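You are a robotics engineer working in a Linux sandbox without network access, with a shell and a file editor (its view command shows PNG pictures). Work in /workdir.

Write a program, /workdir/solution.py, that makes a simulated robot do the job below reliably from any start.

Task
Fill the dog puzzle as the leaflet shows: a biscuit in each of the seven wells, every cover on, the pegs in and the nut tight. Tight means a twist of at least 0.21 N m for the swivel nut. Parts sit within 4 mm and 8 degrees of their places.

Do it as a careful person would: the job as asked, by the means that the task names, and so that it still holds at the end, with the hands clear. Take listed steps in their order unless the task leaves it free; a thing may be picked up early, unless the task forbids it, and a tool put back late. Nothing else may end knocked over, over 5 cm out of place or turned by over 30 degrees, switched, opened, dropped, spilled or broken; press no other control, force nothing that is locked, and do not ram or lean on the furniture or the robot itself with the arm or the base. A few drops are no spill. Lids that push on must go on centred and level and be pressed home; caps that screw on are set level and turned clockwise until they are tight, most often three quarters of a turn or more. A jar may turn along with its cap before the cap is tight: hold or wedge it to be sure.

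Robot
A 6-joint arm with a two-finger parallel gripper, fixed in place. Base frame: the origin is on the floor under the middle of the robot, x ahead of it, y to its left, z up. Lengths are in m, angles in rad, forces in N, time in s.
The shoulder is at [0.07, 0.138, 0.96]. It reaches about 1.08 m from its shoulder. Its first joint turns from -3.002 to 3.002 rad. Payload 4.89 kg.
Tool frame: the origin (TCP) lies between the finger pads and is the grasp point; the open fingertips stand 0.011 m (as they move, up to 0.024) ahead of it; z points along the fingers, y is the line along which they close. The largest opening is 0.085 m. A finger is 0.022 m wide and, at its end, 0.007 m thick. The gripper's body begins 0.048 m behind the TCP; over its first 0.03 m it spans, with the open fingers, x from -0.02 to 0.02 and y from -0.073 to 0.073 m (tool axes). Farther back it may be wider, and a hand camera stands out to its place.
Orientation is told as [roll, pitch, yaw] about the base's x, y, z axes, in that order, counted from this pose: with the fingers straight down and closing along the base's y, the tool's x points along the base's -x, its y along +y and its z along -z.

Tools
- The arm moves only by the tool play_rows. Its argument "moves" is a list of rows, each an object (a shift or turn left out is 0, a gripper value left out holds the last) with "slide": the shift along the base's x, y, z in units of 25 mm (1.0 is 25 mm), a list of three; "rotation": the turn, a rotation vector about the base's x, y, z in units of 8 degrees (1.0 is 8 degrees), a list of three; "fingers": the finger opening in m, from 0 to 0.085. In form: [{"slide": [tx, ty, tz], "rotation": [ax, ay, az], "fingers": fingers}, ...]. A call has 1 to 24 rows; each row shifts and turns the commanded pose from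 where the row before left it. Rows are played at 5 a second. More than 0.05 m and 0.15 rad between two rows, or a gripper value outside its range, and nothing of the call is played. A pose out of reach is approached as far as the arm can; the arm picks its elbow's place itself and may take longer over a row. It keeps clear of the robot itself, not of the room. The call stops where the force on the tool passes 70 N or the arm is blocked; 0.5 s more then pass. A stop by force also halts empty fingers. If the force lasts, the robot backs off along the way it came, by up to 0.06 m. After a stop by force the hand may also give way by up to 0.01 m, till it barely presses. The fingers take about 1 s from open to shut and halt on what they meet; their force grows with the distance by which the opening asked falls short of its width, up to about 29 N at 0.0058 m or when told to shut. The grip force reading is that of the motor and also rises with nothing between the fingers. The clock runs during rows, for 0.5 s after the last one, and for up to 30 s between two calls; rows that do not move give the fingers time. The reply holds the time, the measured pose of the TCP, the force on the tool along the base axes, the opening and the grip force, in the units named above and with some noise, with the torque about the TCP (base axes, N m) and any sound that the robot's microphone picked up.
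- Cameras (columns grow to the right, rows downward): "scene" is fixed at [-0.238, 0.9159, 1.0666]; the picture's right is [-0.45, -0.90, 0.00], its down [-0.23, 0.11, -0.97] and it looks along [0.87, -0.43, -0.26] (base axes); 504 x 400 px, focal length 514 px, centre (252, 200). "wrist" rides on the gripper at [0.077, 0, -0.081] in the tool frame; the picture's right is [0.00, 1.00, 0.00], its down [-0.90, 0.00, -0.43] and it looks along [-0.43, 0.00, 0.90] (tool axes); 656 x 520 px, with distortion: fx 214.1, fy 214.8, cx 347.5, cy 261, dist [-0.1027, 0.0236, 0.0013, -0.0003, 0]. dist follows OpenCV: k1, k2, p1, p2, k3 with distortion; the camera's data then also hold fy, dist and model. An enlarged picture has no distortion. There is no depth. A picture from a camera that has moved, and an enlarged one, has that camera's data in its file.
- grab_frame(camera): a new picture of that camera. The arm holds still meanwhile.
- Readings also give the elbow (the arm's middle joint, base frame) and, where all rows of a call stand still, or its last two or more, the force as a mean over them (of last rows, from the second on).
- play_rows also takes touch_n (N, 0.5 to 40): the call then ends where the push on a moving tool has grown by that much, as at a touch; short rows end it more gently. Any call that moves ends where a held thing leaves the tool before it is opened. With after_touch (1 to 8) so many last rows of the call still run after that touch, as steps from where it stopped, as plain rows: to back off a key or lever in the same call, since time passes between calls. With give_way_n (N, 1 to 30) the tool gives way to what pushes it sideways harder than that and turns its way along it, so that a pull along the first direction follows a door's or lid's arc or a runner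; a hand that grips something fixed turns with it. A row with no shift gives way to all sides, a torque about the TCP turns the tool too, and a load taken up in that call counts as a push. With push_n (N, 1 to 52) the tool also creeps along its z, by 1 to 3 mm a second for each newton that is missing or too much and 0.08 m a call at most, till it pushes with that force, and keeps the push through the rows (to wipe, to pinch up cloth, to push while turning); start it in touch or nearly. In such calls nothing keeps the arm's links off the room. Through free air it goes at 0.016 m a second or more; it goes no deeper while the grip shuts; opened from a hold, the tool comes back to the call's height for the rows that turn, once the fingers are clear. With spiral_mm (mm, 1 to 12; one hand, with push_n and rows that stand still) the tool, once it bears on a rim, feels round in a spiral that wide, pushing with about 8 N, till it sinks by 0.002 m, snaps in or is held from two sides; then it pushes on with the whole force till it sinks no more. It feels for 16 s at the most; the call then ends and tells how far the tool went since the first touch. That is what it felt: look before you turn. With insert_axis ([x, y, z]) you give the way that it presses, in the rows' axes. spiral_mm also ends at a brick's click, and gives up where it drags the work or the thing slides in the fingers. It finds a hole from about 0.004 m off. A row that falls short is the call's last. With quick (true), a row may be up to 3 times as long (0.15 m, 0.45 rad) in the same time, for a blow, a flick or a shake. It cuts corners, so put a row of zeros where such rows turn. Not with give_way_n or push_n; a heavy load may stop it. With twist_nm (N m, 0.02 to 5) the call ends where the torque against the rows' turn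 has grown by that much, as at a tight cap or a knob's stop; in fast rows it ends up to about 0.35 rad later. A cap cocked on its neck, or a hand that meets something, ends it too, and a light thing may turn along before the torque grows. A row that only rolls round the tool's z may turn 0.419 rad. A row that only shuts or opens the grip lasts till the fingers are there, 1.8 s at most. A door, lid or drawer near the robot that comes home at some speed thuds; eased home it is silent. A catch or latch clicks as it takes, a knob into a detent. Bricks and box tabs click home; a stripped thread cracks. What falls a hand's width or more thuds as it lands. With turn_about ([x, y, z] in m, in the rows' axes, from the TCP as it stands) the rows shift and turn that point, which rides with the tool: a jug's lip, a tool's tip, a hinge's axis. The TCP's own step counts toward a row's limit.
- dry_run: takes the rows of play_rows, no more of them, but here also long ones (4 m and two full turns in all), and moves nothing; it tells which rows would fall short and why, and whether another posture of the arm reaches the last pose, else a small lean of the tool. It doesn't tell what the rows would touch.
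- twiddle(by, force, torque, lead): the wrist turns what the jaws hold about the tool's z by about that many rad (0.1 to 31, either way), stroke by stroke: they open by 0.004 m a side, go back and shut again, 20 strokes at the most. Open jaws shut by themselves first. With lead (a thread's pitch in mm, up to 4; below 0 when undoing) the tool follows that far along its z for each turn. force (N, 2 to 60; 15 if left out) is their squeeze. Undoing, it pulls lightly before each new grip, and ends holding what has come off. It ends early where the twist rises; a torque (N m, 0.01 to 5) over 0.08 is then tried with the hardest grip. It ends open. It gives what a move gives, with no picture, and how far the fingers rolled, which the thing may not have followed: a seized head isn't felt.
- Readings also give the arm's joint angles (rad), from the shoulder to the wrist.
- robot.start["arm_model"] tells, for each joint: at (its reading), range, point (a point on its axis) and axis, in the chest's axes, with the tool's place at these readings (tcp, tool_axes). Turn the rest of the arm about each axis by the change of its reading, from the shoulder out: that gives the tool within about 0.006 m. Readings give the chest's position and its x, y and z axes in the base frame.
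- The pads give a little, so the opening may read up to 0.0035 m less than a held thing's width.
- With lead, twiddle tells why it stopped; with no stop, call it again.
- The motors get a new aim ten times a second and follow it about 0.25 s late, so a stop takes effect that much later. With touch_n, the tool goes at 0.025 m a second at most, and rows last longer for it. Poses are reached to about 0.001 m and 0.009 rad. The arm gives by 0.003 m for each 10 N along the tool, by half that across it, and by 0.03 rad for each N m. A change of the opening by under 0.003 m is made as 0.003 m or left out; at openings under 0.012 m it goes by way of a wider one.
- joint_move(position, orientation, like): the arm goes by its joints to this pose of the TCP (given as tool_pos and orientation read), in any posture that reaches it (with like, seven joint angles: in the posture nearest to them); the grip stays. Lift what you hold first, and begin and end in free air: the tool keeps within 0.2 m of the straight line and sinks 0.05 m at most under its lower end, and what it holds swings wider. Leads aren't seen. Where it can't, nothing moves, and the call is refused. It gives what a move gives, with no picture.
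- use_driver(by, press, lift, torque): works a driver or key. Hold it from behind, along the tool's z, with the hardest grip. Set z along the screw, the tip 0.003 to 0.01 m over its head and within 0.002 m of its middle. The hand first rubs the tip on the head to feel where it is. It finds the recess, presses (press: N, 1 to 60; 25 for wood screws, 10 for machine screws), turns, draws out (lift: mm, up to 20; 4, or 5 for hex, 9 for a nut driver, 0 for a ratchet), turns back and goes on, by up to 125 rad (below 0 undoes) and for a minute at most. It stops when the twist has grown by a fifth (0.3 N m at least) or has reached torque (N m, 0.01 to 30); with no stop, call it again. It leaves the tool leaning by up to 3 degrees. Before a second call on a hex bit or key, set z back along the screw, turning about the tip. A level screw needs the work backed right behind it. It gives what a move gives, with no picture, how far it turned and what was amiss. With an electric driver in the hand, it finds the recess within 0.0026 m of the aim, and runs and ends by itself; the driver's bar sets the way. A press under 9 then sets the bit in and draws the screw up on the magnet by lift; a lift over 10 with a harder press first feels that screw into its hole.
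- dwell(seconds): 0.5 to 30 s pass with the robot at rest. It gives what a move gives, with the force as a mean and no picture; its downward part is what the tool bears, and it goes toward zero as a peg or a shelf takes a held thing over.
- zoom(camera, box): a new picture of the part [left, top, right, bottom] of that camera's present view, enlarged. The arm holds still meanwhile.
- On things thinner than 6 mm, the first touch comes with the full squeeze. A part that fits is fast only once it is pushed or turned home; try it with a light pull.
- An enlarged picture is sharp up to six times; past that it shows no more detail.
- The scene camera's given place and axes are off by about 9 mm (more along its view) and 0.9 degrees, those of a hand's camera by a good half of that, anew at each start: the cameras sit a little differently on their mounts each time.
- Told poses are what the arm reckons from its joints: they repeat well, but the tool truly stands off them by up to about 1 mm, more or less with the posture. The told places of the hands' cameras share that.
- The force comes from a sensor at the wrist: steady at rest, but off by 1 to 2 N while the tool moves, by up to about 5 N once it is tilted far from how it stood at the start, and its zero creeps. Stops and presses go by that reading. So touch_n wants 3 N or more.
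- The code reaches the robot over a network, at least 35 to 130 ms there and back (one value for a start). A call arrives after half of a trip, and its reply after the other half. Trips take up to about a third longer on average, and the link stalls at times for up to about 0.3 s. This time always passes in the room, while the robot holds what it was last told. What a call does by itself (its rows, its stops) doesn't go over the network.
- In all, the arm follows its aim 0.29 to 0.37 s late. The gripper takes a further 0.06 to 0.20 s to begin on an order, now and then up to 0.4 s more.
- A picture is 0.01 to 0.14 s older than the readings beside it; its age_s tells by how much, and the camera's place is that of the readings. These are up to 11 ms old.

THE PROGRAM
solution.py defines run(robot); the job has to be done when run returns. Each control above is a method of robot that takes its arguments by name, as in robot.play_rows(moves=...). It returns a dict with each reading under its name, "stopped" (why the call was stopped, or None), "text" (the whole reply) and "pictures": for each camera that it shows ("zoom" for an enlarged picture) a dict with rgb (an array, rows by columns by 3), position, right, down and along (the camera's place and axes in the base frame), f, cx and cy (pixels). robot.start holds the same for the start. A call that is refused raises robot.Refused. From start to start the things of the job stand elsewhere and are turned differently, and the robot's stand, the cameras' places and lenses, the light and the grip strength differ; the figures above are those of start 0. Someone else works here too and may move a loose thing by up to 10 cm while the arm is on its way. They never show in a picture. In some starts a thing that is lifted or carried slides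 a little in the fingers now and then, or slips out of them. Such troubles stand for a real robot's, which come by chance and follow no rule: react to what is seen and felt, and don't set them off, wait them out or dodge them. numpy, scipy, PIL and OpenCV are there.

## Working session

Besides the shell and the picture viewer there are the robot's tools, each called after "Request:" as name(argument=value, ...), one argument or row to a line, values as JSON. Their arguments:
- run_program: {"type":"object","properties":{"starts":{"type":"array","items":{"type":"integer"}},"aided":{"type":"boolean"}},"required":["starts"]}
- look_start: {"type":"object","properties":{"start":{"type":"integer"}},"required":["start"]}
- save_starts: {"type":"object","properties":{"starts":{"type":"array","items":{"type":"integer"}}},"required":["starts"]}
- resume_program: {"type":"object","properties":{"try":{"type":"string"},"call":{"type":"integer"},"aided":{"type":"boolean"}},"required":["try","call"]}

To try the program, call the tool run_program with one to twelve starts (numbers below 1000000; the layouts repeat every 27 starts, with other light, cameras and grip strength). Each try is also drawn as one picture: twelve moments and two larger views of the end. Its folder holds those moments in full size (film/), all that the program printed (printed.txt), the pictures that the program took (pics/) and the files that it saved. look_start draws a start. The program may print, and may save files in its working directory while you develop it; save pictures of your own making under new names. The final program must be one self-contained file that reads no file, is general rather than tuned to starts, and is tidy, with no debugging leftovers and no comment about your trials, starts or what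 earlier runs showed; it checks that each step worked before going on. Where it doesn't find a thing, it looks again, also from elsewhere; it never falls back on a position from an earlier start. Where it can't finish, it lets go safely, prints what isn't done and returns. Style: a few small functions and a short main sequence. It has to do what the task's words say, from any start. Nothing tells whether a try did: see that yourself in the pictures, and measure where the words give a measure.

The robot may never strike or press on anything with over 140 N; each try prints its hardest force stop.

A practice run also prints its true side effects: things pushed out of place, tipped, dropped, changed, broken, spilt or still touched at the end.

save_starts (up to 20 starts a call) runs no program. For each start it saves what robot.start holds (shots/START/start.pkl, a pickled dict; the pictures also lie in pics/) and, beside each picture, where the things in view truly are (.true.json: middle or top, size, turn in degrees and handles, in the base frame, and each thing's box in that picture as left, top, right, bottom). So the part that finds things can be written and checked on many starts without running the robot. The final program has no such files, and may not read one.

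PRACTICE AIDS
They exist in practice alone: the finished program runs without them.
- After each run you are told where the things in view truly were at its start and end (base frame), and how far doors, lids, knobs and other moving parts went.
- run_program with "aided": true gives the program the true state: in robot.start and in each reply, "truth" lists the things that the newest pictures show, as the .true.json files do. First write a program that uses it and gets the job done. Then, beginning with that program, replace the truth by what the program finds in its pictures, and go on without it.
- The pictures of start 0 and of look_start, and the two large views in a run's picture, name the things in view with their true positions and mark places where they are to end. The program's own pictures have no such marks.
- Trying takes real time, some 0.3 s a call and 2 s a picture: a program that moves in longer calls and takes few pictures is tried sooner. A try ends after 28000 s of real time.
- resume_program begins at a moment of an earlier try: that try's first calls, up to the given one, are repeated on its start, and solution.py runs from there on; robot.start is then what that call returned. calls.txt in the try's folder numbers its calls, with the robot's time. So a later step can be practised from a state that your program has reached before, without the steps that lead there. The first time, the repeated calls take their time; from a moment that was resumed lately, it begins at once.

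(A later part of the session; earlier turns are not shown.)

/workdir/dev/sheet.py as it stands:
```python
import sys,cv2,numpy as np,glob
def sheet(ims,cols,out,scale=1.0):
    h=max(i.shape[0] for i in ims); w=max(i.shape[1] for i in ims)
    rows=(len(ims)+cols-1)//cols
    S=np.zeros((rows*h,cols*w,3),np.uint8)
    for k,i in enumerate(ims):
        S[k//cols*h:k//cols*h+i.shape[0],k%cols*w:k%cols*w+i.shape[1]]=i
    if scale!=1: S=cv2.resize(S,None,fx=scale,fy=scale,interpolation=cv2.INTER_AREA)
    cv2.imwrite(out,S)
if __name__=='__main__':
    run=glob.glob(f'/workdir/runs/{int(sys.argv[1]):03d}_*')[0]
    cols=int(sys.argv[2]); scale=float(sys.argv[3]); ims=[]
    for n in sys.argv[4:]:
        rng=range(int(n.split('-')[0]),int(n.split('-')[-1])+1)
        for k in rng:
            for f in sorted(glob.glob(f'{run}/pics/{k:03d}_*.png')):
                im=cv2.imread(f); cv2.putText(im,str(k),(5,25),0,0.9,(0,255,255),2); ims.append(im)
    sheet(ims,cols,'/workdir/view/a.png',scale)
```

```bash
cd /workdir; mkdir -p src; cat > src/1_geometry.py <<'E'
"""Fill the dog puzzle in the leaflet's order: biscuits, sliders, bone, pegs, nut, lids.

The hand camera is calibrated on the board. Every part is found by its colour and measured by
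fitting its outline, on the table, in the hand and in its place; the last step in is by feel.

Poses are 4 x 4 matrices. The "hand" frame is the tool frame with z pointing up the fingers and
the camera on its -x side. A part's frame lies in the middle of its foot, the board's in the
middle of its top. Shapes are given in mm, all else in m.
"""
from dataclasses import dataclass, field

import cv2
import numpy as np
from scipy.ndimage import map_coordinates
from scipy.optimize import least_squares
from scipy.spatial.transform import Rotation

MM = 0.001
DEG = np.pi / 180
UP = np.array([0.0, 0.0, 1.0])


class Setback(Exception):
    """A step did not work out; it may be tried again."""


# ---------------------------------------------------------------- geometry

def pose(x=0.0, y=0.0, z=0.0, yaw=0.0, pitch=0.0, roll=0.0):
    result = np.eye(4)
    result[:3, :3] = Rotation.from_euler("xyz", [roll, pitch, yaw]).as_matrix()
    result[:3, 3] = x, y, z
    return result


def nudged(frame, step):
    """The frame shifted by step[:3] and turned by step[3:6], both in its own axes."""
    change = np.eye(4)
    change[:3, :3] = cv2.Rodrigues(np.asarray(step[3:6], float))[0]
    change[:3, 3] = step[:3]
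    return frame @ change


def raised(frame, height):
    return pose(z=height) @ frame


def inverse(frame):
    return np.linalg.inv(frame)


def carry(frame, points):
    return np.asarray(points) @ frame[:3, :3].T + frame[:3, 3]


def yaw_of(frame):
    return np.arctan2(-frame[0, 1], frame[1, 1])


def tilt_of(frame):
    return np.arccos(np.clip(frame[2, 2], -1, 1))


def apart(one, other):
    """Horizontal distance between two frames."""
    return np.linalg.norm(one[:2, 3] - other[:2, 3])


def wrap(angle, period=2 * np.pi):
    return (angle + period / 2) % period - period / 2


def ring(radius, z, sides=32, x=0.0, y=0.0):
    """Corners of a regular polygon with the given inner radius and a flat side toward +x."""
    angles = (np.arange(sides) + 0.5) * 2 * np.pi / sides
    outer = radius / np.cos(np.pi / sides)
    return np.c_[x + outer * np.cos(angles), y + outer * np.sin(angles), np.full(sides, z)] * MM


def turned(*profile, **where):
    """A convex solid from (radius, z) pairs."""
    return np.vstack([ring(radius, z, **where) for radius, z in profile])


def block(xs, ys, zs):
    return np.array([[x, y, z] for x in xs for y in ys for z in zs]) * MM


def grid(xs, ys, z, step=4.0):
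    """Points that cover a level rectangle."""
    lines = [np.linspace(a, b, int((b - a) / step) + 2) for a, b in (xs, ys)]
    return block(*lines, [z])

E
cat > src/3_vision.py <<'E'

# ---------------------------------------------------------------- pictures

def camera_frame(picture):
    frame = np.eye(4)
    axes = np.column_stack([picture["right"], picture["down"], picture["along"]])
    frame[:3, :3] = Rotation.from_matrix(axes).as_matrix()
    frame[:3, 3] = picture["position"]
    return frame


def white_balance(rgb):
    """Channel gains that make the dull parts of a picture grey."""
    pixels = rgb.reshape(-1, 3)[::7].astype(np.float32) + 1
    pixels = pixels[(pixels.min(1) > 50) & (pixels.max(1) < 230)]
    shares = pixels / pixels.mean(1, keepdims=True)
    dull = np.abs(shares - np.median(shares, 0)).max(1) < 0.06
    return (1 / np.median(shares[dull], 0)).astype(np.float32)


class View:
    """An undistorted picture, its camera, and what the gripper hides in it."""

    def __init__(self, picture, gains, fix=np.eye(4), hand=None, opening=0.0):
        self.told = camera_frame(picture)
        self.camera = self.told @ fix
        self.f = picture["f"]
        self.centre = np.array([picture["cx"], picture["cy"]]) - 0.5
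        self.hand = hand
        rgb = cv2.GaussianBlur(picture["rgb"].astype(np.float32), (0, 0), 0.8) * gains
        self.log = np.log(rgb + 8)
        self.hue, self.saturation, self.value = cv2.split(cv2.cvtColor(rgb, cv2.COLOR_RGB2HSV))
        self.hidden = np.zeros(rgb.shape[:2], bool)
        if hand is not None:
            self.hidden = self.cover(hand, gripper_solids(opening))

    def project(self, points, camera=None):
        camera = self.camera if camera is None else camera
        local = (np.asarray(points) - camera[:3, 3]) @ camera[:3, :3]
        return local[..., :2] / np.maximum(local[..., 2:], 0.004) * self.f + self.centre

    def ground(self, pixels, z):
        """Where the rays through these pixels meet the level z."""
        flat = (np.asarray(pixels, float) - self.centre) / self.f
        rays = np.concatenate([flat, np.ones_like(flat[..., :1])], -1) @ self.camera[:3, :3].T
        origin = self.camera[:3, 3]
        return origin + rays * (z - origin[2]) / np.minimum(rays[..., 2:], -0.02)

    def scale(self, point):
        """Pixels to the metre at a point."""
        return self.f / max((point - self.camera[:3, 3]) @ self.camera[:3, 2], 0.02)

    def cover(self, frame, solids):
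        """The pixels that convex solids cover."""
        mask = np.zeros(self.hue.shape, np.uint8)
        for solid in solids:
            pixels = np.clip(self.project(carry(frame, solid)), -2e4, 2e4)
            hull = cv2.convexHull(np.round(pixels * 8).astype(np.int32))
            cv2.fillConvexPoly(mask, hull, 1, shift=3)
        return mask > 0

    def sample(self, plane, pixels, outside=np.nan):
        where = [pixels[..., 1], pixels[..., 0]]
        return map_coordinates(plane.astype(np.float32), where, order=1, cval=outside)

    def coloured(self, colour):
        """The pixels of a colour, given as (hue, spread of the hue, least saturation)."""
        hue, spread, saturation = colour
        near = np.abs(wrap(self.hue - hue, 360)) < spread
        return near & (self.saturation > saturation) & (self.value > 18) & ~self.hidden


def blobs(mask, least=12):
    """The pixels (column, row) of each connected patch of a mask."""
    count, labels, stats, _ = cv2.connectedComponentsWithStats(mask.astype(np.uint8))
    for label in range(1, count):
        left, top, width, height, area = stats[label]
        if area >= least:
            rows, columns = np.nonzero(labels[top:top + height, left:left + width] == label)
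            yield np.c_[columns + left, rows + top]


# ---------------------------------------------------------------- fitting shapes to edges

def trace(view, frame, corners, spacing):
    """Points along a closed line, and the picture's directions across it toward the outside."""
    pixels = view.project(carry(frame, corners))
    sides = np.roll(pixels, -1, 0) - pixels
    lengths = np.linalg.norm(sides, axis=1) + 1e-9
    ends = np.cumsum(lengths)
    along = np.arange(spacing / 2, ends[-1], max(spacing, ends[-1] / 400))
    side = np.searchsorted(ends, along)
    rest = ((ends[side] - along) / lengths[side])[:, None]
    points = corners[side] * rest + np.roll(corners, -1, 0)[side] * (1 - rest)
    sense = np.sign(cv2.contourArea(pixels.astype(np.float32), oriented=True))
    return points, sense * np.c_[sides[side, 1], -sides[side, 0]] / lengths[side, None]


def outline(view, frame, solids, spacing):
    """Points and outward directions of the outline that convex solids have together."""
    hulls = [solid[cv2.convexHull(view.project(carry(frame, solid)).astype(np.float32),
                                  returnPoints=False)[:, 0]] for solid in solids]
    points, normals = map(np.vstack, zip(*(trace(view, frame, hull, spacing) for hull in hulls)))
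    beyond = view.project(carry(frame, points)) + 2.5 * normals
    free = view.sample(view.cover(frame, solids), beyond, 0) < 0.01
    return points[free], normals[free]


def seek(view, frame, points, normals, plane, radius, hidden):
    """Where `plane` falls most steeply along each normal; unseen points are left out."""
    steps = np.arange(-radius - 1, radius + 1.1, 0.5)
    pixels = view.project(carry(frame, points))
    lines = pixels[:, None] + normals[:, None] * steps[None, :, None]
    seen = view.sample(hidden, lines, 1).max(1, initial=0) < 0.5
    fall = -2 * np.gradient(view.sample(plane, lines[seen]), axis=1)
    best = (fall / (1 + (steps / (2 * radius)) ** 2))[:, 1:-1].argmax(1) + 1
    before, peak, after = (fall[np.arange(len(best)), best + k] for k in (-1, 0, 1))
    between = np.clip(0.5 * (before - after) / np.minimum(before - 2 * peak + after, -1e-6), -1, 1)
    found = pixels[seen] + normals[seen] * (steps[best] + 0.5 * between)[:, None]
    return points[seen], normals[seen], found, peak > 0.022


def match(view, frame, shape, radius, hidden=None):
    """Pairs points of a shape's outline and hole rims with edges within `radius` (m) of them."""
    hidden = view.hidden if hidden is None else hidden | view.hidden
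    scale = view.scale(frame[:3, 3])
    reach, spacing = max(radius * scale, 2.0), np.clip(1.5 * MM * scale, 2.0, 7.0)
    contrast = view.log @ np.float32(shape.contrast)
    pairs = [seek(view, frame, *outline(view, frame, shape.solids, spacing), contrast, reach, hidden)]
    if shape.rims:
        rims = [trace(view, frame, rim, spacing / 2) for rim in shape.rims]
        points, normals = map(np.vstack, zip(*rims))
        pairs.append(seek(view, frame, points, -normals, view.log.mean(2), reach, hidden))
    return tuple(np.concatenate(column) for column in zip(*pairs))


def misfit(view, frame, pairs, camera=None):
    """Signed pixel distances between the shape and the edges paired with it."""
    points, normals, found, clear = pairs
    return ((view.project(carry(frame, points), camera) - found) * normals).sum(1)[clear]


def fit(view, shape, frame, doubt, radii=(3 * MM, 1.5 * MM, 0.8 * MM), hidden=None, first=None):
    """The pose near `frame` that suits the picture, and the share of the shape's edges found.

    `doubt` tells how far each of the six coordinates may be off; `first` is where to begin.
    """
    doubt = np.asarray(doubt, float)
    step = np.zeros(6) if first is None else np.asarray(first, float)
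    scale = view.scale(frame[:3, 3])
    for radius in radii:
        pairs = match(view, nudged(frame, step), shape, radius, hidden)
        if pairs[3].sum() < 12:
            return frame, 0.0
        soft = max(radius * scale / 5, 0.5)

        def costs(trial):
            errors = misfit(view, nudged(frame, trial), pairs) / soft
            return np.r_[np.sign(errors) * np.sqrt(np.log1p(errors ** 2)), 1.5 * trial / doubt]

        step = least_squares(costs, step, x_scale=doubt, max_nfev=12).x
    errors = misfit(view, nudged(frame, step), pairs)
    return nudged(frame, step), (np.abs(errors) < max(0.35 * MM * scale, 1.0)).sum() / len(pairs[3])


# ---------------------------------------------------------------- finding the board

def board_middle(view, z):
    """The rough place and long direction of a wooden patch of the board's size, or None."""
    best, least = None, 0.7
    wood = cv2.morphologyEx(view.coloured(WOOD).astype(np.uint8), cv2.MORPH_OPEN, np.ones((3, 3)))
    for pixels in blobs(wood, 800):
        points = view.ground(pixels, z)[:, :2].astype(np.float32)
        middle, sides, angle = cv2.minAreaRect(points)
        wrong = abs(np.log(max(sides) / 0.32)) + abs(np.log(min(sides) / 0.2 + 1e-6))
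        if wrong < least and np.hypot(*middle) < 1.2:
            best, least = pose(*middle, z, (angle + 90 * (sides[0] < sides[1])) * DEG), wrong
    return best


def find_board(view, z):
    """The board's pose from a picture that shows it from above, or None."""
    rough = board_middle(view, z)
    if rough is None:
        return None
    doubt = [20 * MM, 20 * MM, 10 * MM, 0.3 * DEG, 0.3 * DEG, 5 * DEG]
    radii = np.array([20, 12, 6, 3, 2]) * MM
    frame, share = max((fit(view, BOARD, rough @ pose(yaw=turn), doubt, radii) for turn in (0, np.pi)),
                       key=lambda result: result[1])
    return level(frame) if share > 0.6 else None


def level(frame):
    return pose(*frame[:3, 3], yaw_of(frame))


def calibrate(views, board):
    """The error of the hand camera's told place, the board's pose, and the share of edges found."""
    def unpack(values):
        return nudged(np.eye(4), values[:6]), board @ pose(*values[6:])

    values = np.zeros(10)
    doubt = np.r_[[6 * MM] * 3, [0.6 * DEG] * 3, [20 * MM] * 3, 3 * DEG]
    for radius in np.array([10, 6, 3, 1.5, 1.2]) * MM:
        fix, frame = unpack(values)
        for view in views:
            view.camera = view.told @ fix
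        pairs = [match(view, frame, BOARD, radius) for view in views]

        def errors(trial):
            fix, frame = unpack(trial)
            return np.concatenate([misfit(view, frame, pair, view.told @ fix) / view.scale(frame[:3, 3])
                                   for view, pair in zip(views, pairs)])

        values = least_squares(lambda trial: np.r_[errors(trial) / (radius / 4), trial / doubt],
                               values, x_scale=doubt, loss="cauchy").x
    share = (np.abs(errors(values)) < 0.8 * MM).sum() / max(sum(len(pair[3]) for pair in pairs), 1)
    return *unpack(values), share

E
cat > src/2_shapes.py <<'E'

# ---------------------------------------------------------------- the things of the job

@dataclass(eq=False)
class Shape:
    """Convex solids, the rims of holes, and the weights of log RGB that bring the outline out."""
    solids: list
    contrast: tuple
    rims: list = field(default_factory=list)


@dataclass(eq=False, kw_only=True)
class Kind(Shape):
    """A kind of loose part and how it is gripped."""
    name: str
    colour: tuple       # hue, its spread, least saturation; None for black
    period: float       # the turn after which it looks the same; 0 for a round one
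    width: float        # where it is gripped
    tips: float         # height of the fingertips over its foot in the grip

    @property
    def height(self):
        return max(solid[:, 2].max() for solid in self.solids)

    @property
    def radius(self):
        return max(np.linalg.norm(solid[:, :2], axis=1).max() for solid in self.solids)


def knob(foot, top):
    return [turned((8, foot), (8, top - 5)),
            turned((8, top - 6.5), (8.9, top - 4.5), (8.9, top - 2), (8.4, top - 0.6), (7, top))]


def lid(name, colour, contrast, sides, plug, flange):
    solids = [turned((plug - 0.7, 0), (plug, 5.3), sides=sides),
              turned((flange, 5.3), (flange, 10.2), (flange - 0.8, 11), sides=sides)] + knob(11, 34)
    period = 2 * np.pi / sides if sides <= 6 else 0.0
    return Kind(solids, contrast, name=name, colour=colour, period=period, width=18 * MM, tips=16 * MM)


BISCUIT = Kind([turned((10.5, 0), (11.7, 1.5), (11.7, 9.5), (10.5, 11))], (1, -0.6, -0.4),
               name="biscuit", colour=(26, 12, 0.45), period=0.0, width=24 * MM, tips=3.5 * MM)
SLIDER = Kind([np.vstack([block((-26, 26), (-22, 22), (0, 6.2)), block((-25.2, 25.2), (-21.2, 21.2), [7])])]
              + knob(7, 30), (-1, 0, 1),
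              name="slider", colour=(220, 18, 0.4), period=np.pi, width=18 * MM, tips=15 * MM)
BONE = Kind([block((-73.5, 73.5), (-20, 20), (0, 9.7))]
            + [turned((16.9, 0), (16.9, 9.7), x=x, y=y) for x in (-63, 63) for y in (-16, 16)],
            (1, -0.6, -0.4), [ring(4.5, 9.2), ring(6.4, 9.2, x=-64)],
            name="bone", colour=(22, 12, 0.35), period=2 * np.pi, width=40 * MM, tips=3 * MM)
PEG = Kind([turned((4.3, 0), (5.9, 1.8), (5.9, 18)),
            turned((8.2, 17.6), (9, 18.4), (9, 41), (8, 43.1), (5.8, 44))], (1, -1, 0),
           name="peg", colour=(1, 11, 0.45), period=0.0, width=18 * MM, tips=25 * MM)
NUT = Kind([turned((14.75, 0), (14.75, 15))], (-1 / 3, -1 / 3, -1 / 3),
           name="nut", colour=None, period=0.0, width=30 * MM, tips=4 * MM)
ROUND_LID = lid("round lid", (50, 9, 0.55), (0.5, 0.5, -1), 32, 17.8, 22.5)
SQUARE_LID = lid("square lid", (132, 25, 0.3), (-0.7, 1, -0.3), 4, 17, 21.5)
HEX_LID = lid("hexagonal lid", (268, 22, 0.35), (0.3, -1, 0.7), 6, 17, 21.3)
KINDS = [BISCUIT, SLIDER, BONE, PEG, NUT, ROUND_LID, SQUARE_LID, HEX_LID]

WOOD = (35, 11, 0.25)
TABLE_GUESS = 0.74              # a usual table's height; the true one is measured on the board
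BOARD_THICKNESS = 24 * MM
TRACK_Y, STUD = -62, (-70, 40)
# x, y, inner radius and sides of the wells and the peg holes
LID_WELLS = {ROUND_LID: (50, 64, 18.5, 32), SQUARE_LID: (89, 6, 17.5, 4), HEX_LID: (128, 64, 17.5, 6)}
WELLS = [(x, y, 16.5, 32) for x, y in ((41.5, TRACK_Y), (-41.5, TRACK_Y), (-106, 40), (-34, 40))]
WELLS += LID_WELLS.values()
PEG_HOLES = [(x, y, 6.3, 32) for x, y in ((78.5, TRACK_Y), (-78.5, TRACK_Y), (-134, 40))]
RAILS = [((-160, 160), (TRACK_Y + y - 5, TRACK_Y + y + 5), (0, 8)) for y in (-27.8, 27.8)]
LIPS = [((-68.5, 68.5), (TRACK_Y + y - 8.1, TRACK_Y + y + 8.1), (8, 12)) for y in (-24.7, 24.7)]
STOP = ((-15.5, 15.5), (TRACK_Y - 23, TRACK_Y + 23), (0, 8))
FITTINGS = [block(*box) for box in RAILS + LIPS + [STOP]] + [turned((4, 0), (4, 26), x=STUD[0], y=STUD[1])]
BOARD = Shape([block((-160, 160), (-100, 100), (-24, -0.3))] + FITTINGS[:4], (1, 0, -1),
              [ring(radius, -0.6, sides, x, y) for x, y, radius, sides in WELLS + PEG_HOLES])


def fingertips(opening):
    """How far the fingertips stand ahead of the TCP."""
    return 0.0242 - 0.0132 * ((opening - 0.012) / 0.073) ** 2


def gripper_solids(opening):
    """The gripper as the hand camera sees it, in the hand frame."""
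    half, tip = opening / 2 / MM, -fingertips(opening) / MM
    solids = [block((-30, 30), (-40, 40), (48, 62))]
    for side in (-1, 1):
        solids += [block((-11.5, 11.5), side * (half + np.array([0, 8.5])), (tip - 0.5, tip + 38)),
                   block((-8, 8), side * (half + np.array([6, 13.5])), (tip + 1, tip + 38)),
                   np.vstack([block((-18, 18), side * (half + np.array([0, 20])), [tip + 37]),
                              block((-20, 20), side * np.array([half * 0.4, half * 0.7 + 48]), [52])])]
    return solids

E
cat > src/4_arm.py <<'E'

# ---------------------------------------------------------------- the arm and its camera

class Arm:
    """Moves, grips and pictures; every move starts from the pose last measured."""

    def __init__(self, robot):
        self.robot = robot
        self.note(robot.start)
        self.lens = robot.start["pictures"]["wrist"]
        self.mount = inverse(self.hand) @ camera_frame(self.lens)
        self.gains = white_balance(self.lens["rgb"])
        self.fix = np.eye(4)
        model = robot.start["arm_model"]
        points, axes = np.array(model["point"]), np.array(model["axis"])
        self.base = points[0] + robot.start["chest position"]
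        self.links = sum(np.linalg.norm(np.cross(points[b] - points[a], axes[1])) for a, b in ((1, 3), (3, 4)))
        self.sideways = (points[5] - points[0]) @ axes[1]
        self.wrist = abs((points[6] - points[5]) @ axes[5])
        self.length = abs((model["tcp"] - points[5]) @ axes[6])
        self.roll_limit = model["range"][6][1] - 8 * DEG

    def note(self, reply):
        roll, pitch, yaw = reply["orientation"]
        self.hand = pose(*reply["tool_pos"], yaw, pitch, roll)
        self.opening = reply["gripper_width"]
        self.force = np.array(reply["contact_force"])
        return reply

    def bearing(self, point):
        """The first joint's angle that brings the wrist to a point."""
        x, y = point[:2] - self.base[:2]
        return np.arctan2(y, x) - np.arcsin(min(self.sideways / np.hypot(x, y), 1))

    def roll(self, hand):
        """How far the hand is turned from looking straight away from the robot."""
        return wrap(yaw_of(hand) - self.bearing(hand[:3, 3] + self.length * hand[:3, 2]))

    def slack(self, hand):
        """How much farther the arm could stretch at this pose."""
        wrist = hand[:3, 3] + self.length * hand[:3, 2]
        bearing = self.bearing(wrist)
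        normal = np.array([-np.sin(bearing), np.cos(bearing), 0])
        outward = np.cross(normal, hand[:3, 2])
        joint = wrist - self.wrist * outward / np.linalg.norm(outward) - self.sideways * normal
        return self.links - np.linalg.norm(joint - self.base)

    def reaches(self, hand, spare=8 * MM):
        return self.slack(hand) > spare and abs(self.roll(hand)) < self.roll_limit

    def path(self, start, goal, stride):
        """Poses from start to goal, turning the way that the last joint allows."""
        def lean(hand):
            return Rotation.from_matrix((pose(yaw=-yaw_of(hand)) @ hand)[:3, :3]).as_rotvec()

        turn = wrap(yaw_of(goal) - yaw_of(start))
        turn += 2 * np.pi * np.round((self.roll(goal) - self.roll(start) - turn) / (2 * np.pi))
        shift, first, tilt = goal[:3, 3] - start[:3, 3], lean(start), lean(goal) - lean(start)
        count = int(max(np.linalg.norm(shift) / stride, np.hypot(turn, np.linalg.norm(tilt)) / 0.13)) + 1
        return [nudged(pose(*(start[:3, 3] + part * shift), yaw_of(start) + part * turn),
                       np.r_[0, 0, 0, first + part * tilt]) for part in np.arange(1, count + 1) / count]

    def play(self, rows, **options):
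        """Plays rows in as many calls as they need; tells why they stopped early, if they did."""
        for first in range(0, len(rows), 24):
            reply = self.note(self.robot.play_rows(moves=rows[first:first + 24], **options))
            if reply["stopped"]:
                return reply["stopped"]
        return None

    def move(self, *goals, fingers=None, stride=0.035, **options):
        poses = [self.hand]
        for goal in goals:
            poses += self.path(poses[-1], goal, stride)
        rows = [{"slide": ((b[:3, 3] - a[:3, 3]) / 0.025).tolist(),
                 "rotation": (Rotation.from_matrix(b[:3, :3] @ a[:3, :3].T).as_rotvec() / (8 * DEG)).tolist()}
                for a, b in zip(poses, poses[1:])]
        if fingers is not None:
            rows[-1]["fingers"] = float(fingers)
        return self.play(rows, **options)

    def shift(self, vector, **options):
        return self.move(pose(*vector) @ self.hand, **options)

    def grip(self, opening):
        self.play([{"fingers": float(np.clip(opening, 0, 0.085))}])

    def look(self, point=None, span=0.1):
        """A picture from the hand: all that it sees, or `span` to each side of a point."""
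        height, width = self.lens["rgb"].shape[:2]
        box = np.array([0, 0, width, height])
        if point is not None:
            local = carry(inverse(self.hand @ self.mount @ self.fix), point)
            flat = local[:2] / max(local[2], 0.02)
            k1, k2 = self.lens["dist"][:2]
            square = min(flat @ flat, 3.0)
            middle = flat * (1 + k1 * square + k2 * square ** 2) * self.lens["f"]
            half = np.clip(span * self.lens["f"] / max(local[2], 0.02), height / 12, height / 2)
            half = np.array([half * width / height, half])
            middle = np.clip(middle + [self.lens["cx"], self.lens["cy"]], half, box[2:] - half)
            box = np.r_[middle - half, middle + half]
        picture = self.robot.zoom(camera="wrist", box=[int(round(v)) for v in box])["pictures"]["zoom"]
        self.hand = camera_frame(picture) @ inverse(self.mount)
        return View(picture, self.gains, self.fix, self.hand, self.opening)

    def viewpoint(self, point, distance, turn=0.0, slant=10 * DEG):
        """A pose within reach from which the camera sees a point, `slant` off the vertical."""
        yaw = self.bearing(point) + turn
        for extra in np.arange(0, 50, 2.5) * DEG:
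            heading = pose(*point, yaw, -(slant + extra))
            hand = pose(yaw=yaw, pitch=min(20 * DEG - slant - extra, 15 * DEG))
            hand[:3, 3] = carry(heading, [0, 0, distance]) - hand[:3, :3] @ self.mount[:3, 3]
            if self.reaches(hand, 15 * MM):
                break
        return hand

E
cat > src/5_job.py <<'E'

def run(robot):
    arm = Arm(robot)
    scene = robot.start["pictures"]["scene"]
    z = TABLE_GUESS + BOARD_THICKNESS
    rough = board_middle(View(scene, white_balance(scene["rgb"])), z)
    print('rough', rough[:3, 3], yaw_of(rough))
    over = arm.viewpoint(rough[:3, 3], 0.38, slant=8 * DEG)
    arm.move(over, fingers=0.085)
    whole = arm.look()
    for side in (-1, 1):
        arm.look(carry(pose(*rough[:3, 3], yaw_of(over)), [0, side * 0.33, 0]), 0.26)
    view = arm.look(rough[:3, 3], 0.21)
    board = find_board(view, z)
    print('board', board[:3, 3], yaw_of(board) / DEG)
    views = [view]
    for turn, slant in ((0, 42), (-70, 12), (0, 5), (70, 12)):
        hand = arm.viewpoint(board[:3, 3], 0.26, turn * DEG, slant * DEG)
        print(hand[:3, 3], arm.move(hand))
        views.append(arm.look(board[:3, 3], 0.19))
    fix, board, share = calibrate(views, board)
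    print('cal', fix[:3, 3] / MM, Rotation.from_matrix(fix[:3, :3]).as_rotvec() / MM, board[:3, 3], yaw_of(board) / DEG, share)
    import pickle; pickle.dump((fix, board, arm.mount), open('cal.pkl', 'wb'))
E
cat > build.sh <<'E'
#!/bin/bash
# ./build.sh [extra dev tail ...]
cd /workdir; cat src/[0-9]_*.py "$@" > solution.py; python3 -c "import ast;ast.parse(open('solution.py').read())"
E
chmod +x build.sh; ./build.sh; cat > dev/t_scene.py <<'E'
import sys; sys.path.insert(0,'/workdir')
from solution import *
import pickle,json
for i in range(20):
    d=pickle.load(open(f'/workdir/shots/{i}/start.pkl','rb')); s=d['pictures']['scene']
    t=json.load(open(f'/workdir/shots/{i}/pics/000_scene.true.json'))['things'][0]
    b=board_middle(View(s,white_balance(s['rgb'])),.764)
    class R: start=d
    a=Arm(R)
    print(i,None if b is None else np.round((b[:2,3]-t['centre'][:2])*1000),np.round(a.gains,2),np.round(a.viewpoint(np.array(t['centre']),.38,slant=8*DEG)[:3,3],2))
print(a.base,a.links,a.sideways,a.wrist,a.length)
E
python3 dev/t_scene.py
```

```text
0 [13. -8.] [0.94 1.   1.06] [0.58 0.58 1.05]
1 [24. 20.] [0.95 0.99 1.07] [0.6  0.51 1.05]
2 [-12.  45.] [0.95 0.97 1.1 ] [0.57 0.45 1.05]
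3 [-21.   6.] [0.99 1.   1.01] [0.5  0.59 1.05]
4 [-621.  607.] [0.96 0.98 1.07] [0.55 0.46 1.05]
5 [-10. -19.] [1.   0.97 1.03] [0.45 0.55 1.05]
6 [60. -4.] [0.98 0.98 1.05] [0.59 0.57 1.05]
7 [22. -2.] [0.99 0.97 1.04] [0.48 0.54 1.05]
8 [27. -4.] [0.96 0.97 1.08] [0.61 0.53 1.05]
9 [-21.  -6.] [1.05 0.97 0.98] [0.4  0.52 1.05]
10 [-16.  12.] [0.99 0.97 1.04] [0.56 0.53 1.05]
11 [-48. 785.] [1.01 0.98 1.02] [0.62 0.05 1.05]
12 [-9.  1.] [0.87 1.   1.18] [0.58 0.5  1.05]
13 [ 38. -19.] [0.96 0.99 1.06] [0.51 0.52 1.05]
14 [-34.   7.] [0.98 0.98 1.05] [0.48 0.51 1.05]
15 [ 28. -55.] [1.03 0.98 0.99] [0.47 0.59 1.05]
16 [ 20. -24.] [0.97 0.99 1.05] [0.46 0.51 1.05]
17 [-43.  -2.] [0.99 0.97 1.05] [0.53 0.57 1.05]
18 None [1.   0.99 1.01] [0.62 0.18 1.05]
19 [-28.  -5.] [0.96 0.99 1.06] [0.56 0.48 1.05]
[ 6.01e-02 -1.00e-04  9.60e-01] 0.8170121270275328 0.13402658000000003 0.0999768 0.24207764999999998
```

```bash
cd /workdir; cat > dev/t_scene.py <<'E'
import sys; sys.path.insert(0,'/workdir')
from solution import *
import pickle,json
from sheet import sheet
ims=[]
for i in range(20):
    d=pickle.load(open(f'/workdir/shots/{i}/start.pkl','rb')); s=d['pictures']['scene']
    t=json.load(open(f'/workdir/shots/{i}/pics/000_scene.true.json'))['things'][0]
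    v=View(s,white_balance(s['rgb']))
    m=v.cover(pose(*t['centre'],t['yaw']*DEG),[block((-130,130),(-70,70),[0])])
    print(i,np.percentile(v.hue[m],[5,50,95]).round(),np.percentile(v.saturation[m],[5,50,95]).round(2),end=' ')
    if i in(4,11):
        x,y=(105,125) if i==4 else (70,115); print('mat',v.hue[y,x],v.saturation[y,x],end='')
    print()
    if i in (4,11,18):
        im=s['rgb'][:,:,::-1].copy(); im[v.coloured(WOOD)]=(255,0,255); ims.append(im)
sheet(ims,3,'/workdir/view/a.png',.8)
E
python3 dev/t_scene.py
```

```text
0 [31. 34. 35.] [0.31 0.36 0.55] 
1 [31. 33. 35.] [0.33 0.38 0.51] 
2 [31. 34. 35.] [0.31 0.38 0.55] 
3 [29. 31. 34.] [0.25 0.35 0.53] 
4 [31. 33. 35.] [0.35 0.4  0.62] mat 44.63478 0.47244218
5 [30. 33. 35.] [0.31 0.38 0.54] 
6 [24. 30. 33.] [0.23 0.36 0.49] 
7 [31. 32. 33.] [0.32 0.38 0.51] 
8 [28. 32. 34.] [0.31 0.37 0.54] 
9 [30. 34. 35.] [0.34 0.38 0.53] 
10 [28. 32. 34.] [0.3  0.35 0.57] 
11 [31. 33. 35.] [0.36 0.41 0.53] mat 41.764942 0.42307833
12 [29. 32. 35.] [0.27 0.36 0.51] 
13 [31. 33. 34.] [0.36 0.4  0.51] 
14 [28. 32. 34.] [0.28 0.35 0.51] 
15 [31. 33. 34.] [0.32 0.36 0.58] 
16 [31. 34. 36.] [0.35 0.39 0.5 ] 
17 [22. 30. 34.] [0.15 0.29 0.5 ] 
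18 [31. 35. 41.] [0.29 0.36 0.49] 
19 [26. 31. 33.] [0.15 0.36 0.52] 
```

View /workdir/view/a.png

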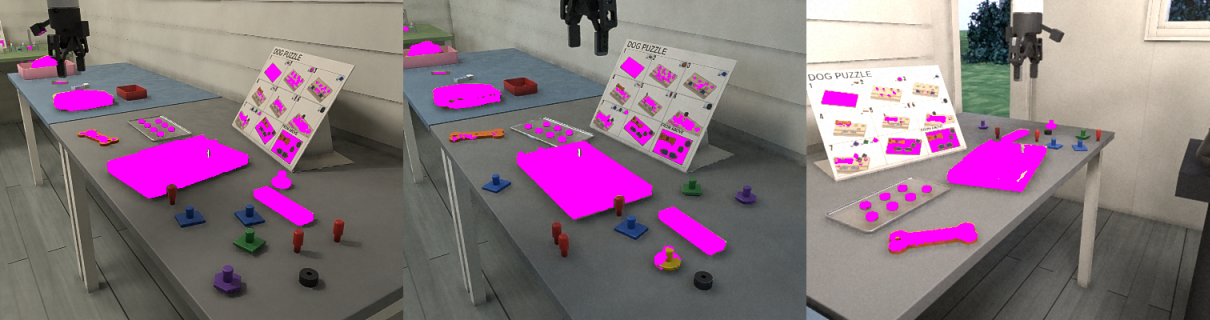

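```bash
cd /workdir; python3 - <<'E'
import re
s=open('src/3_vision.py').read()
a=s.index('def board_middle'); b=s.index('def level(')
s=s[:a]+'''def disc(radius):
    return cv2.getStructuringElement(cv2.MORPH_ELLIPSE, (2 * radius + 1,) * 2)


def wooden_slabs(view, z):
    """Rough poses of the wide wooden patches at level z, the largest in the picture first."""
    line = np.arange(-1.2, 1.2, CELL)
    floor = np.stack([*np.meshgrid(line, line), np.full((len(line),) * 2, z)], -1)
    wood = (view.sample(view.coloured(WOOD), view.project(floor), 0) > 0.5).astype(np.uint8)
    wood = cv2.morphologyEx(cv2.morphologyEx(wood, cv2.MORPH_CLOSE, disc(2)), cv2.MORPH_OPEN, disc(10))
    slabs = []
    for cells in blobs(wood, 0.025 / CELL ** 2):
        middle, sides, angle = cv2.minAreaRect(line[cells].astype(np.float32))
        frame = pose(*middle, z, (angle + 90 * (sides[0] < sides[1])) * DEG)
        slabs.append((len(cells) * view.scale(frame[:3, 3]) ** 3, frame))
    return [frame for _, frame in sorted(slabs, key=lambda slab: -slab[0])]


def find_board(view, z):
    """The board's pose from a picture that shows it from above, or None."""
    doubt = [20 * MM, 20 * MM, 10 * MM, 0.3 * DEG, 0.3 * DEG, 5 * DEG]
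    radii = np.array([20, 12, 6, 3, 2]) * MM
    for rough in wooden_slabs(view, z):
        frame, share = max((fit(view, BOARD, rough @ pose(yaw=turn), doubt, radii) for turn in (0, np.pi)),
                           key=lambda result: result[1])
        if share > 0.6:
            return level(frame)
    return None


'''+s[b:]
open('src/3_vision.py','w').write(s)
s=open('src/1_geometry.py').read()
s=s.replace('DEG = np.pi / 180\n','DEG = np.pi / 180\nCELL = 4 * MM        # of maps of the table\n')
open('src/1_geometry.py','w').write(s)
s=open('src/2_shapes.py').read()
s=s.replace('WOOD = (35, 11, 0.25)','WOOD = (33, 10, 0.2)')
open('src/2_shapes.py','w').write(s)
s=open('src/5_job.py').read()
s=s.replace('board_middle(View(scene, white_balance(scene["rgb"])), z)','wooden_slabs(View(scene, white_balance(scene["rgb"])), z)[0]')
s=s.replace("    whole = arm.look()\n","    arm.gains = white_balance(robot.zoom(camera='wrist', box=[190,100,500,340])['pictures']['zoom']['rgb'])\n    whole = arm.look()\n")
open('src/5_job.py','w').write(s)
E
./build.sh; cat > dev/t_scene.py <<'E'
import sys; sys.path.insert(0,'/workdir')
from solution import *
import pickle,json
for i in range(20):
    d=pickle.load(open(f'/workdir/shots/{i}/start.pkl','rb')); s=d['pictures']['scene']
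    t=json.load(open(f'/workdir/shots/{i}/pics/000_scene.true.json'))['things'][0]
    print(i,[np.round((b[:2,3]-t['centre'][:2])*1000).tolist() for b in wooden_slabs(View(s,white_balance(s['rgb'])),.764)],end='; ')
E
python3 dev/t_scene.py
```

```text
0 [[13.0, -12.0]]; 1 [[11.0, -3.0]]; 2 [[-13.0, 43.0]]; 3 [[-25.0, 3.0]]; 4 [[-2.0, 34.0]]; 5 [[-11.0, -17.0]]; 6 [[50.0, 3.0]]; 7 [[19.0, -1.0]]; 8 [[25.0, -1.0]]; 9 [[-22.0, -8.0]]; 10 [[-16.0, 10.0]]; 11 [[-3.0, -12.0]]; 12 [[-13.0, 5.0]]; 13 [[38.0, -20.0]]; 14 [[-34.0, 7.0]]; 15 [[-13.0, -26.0]]; 16 [[-7.0, 2.0]]; 17 [[-49.0, 5.0]]; 18 [[19.0, -47.0]]; 19 [[-41.0, 10.0]]; 
```

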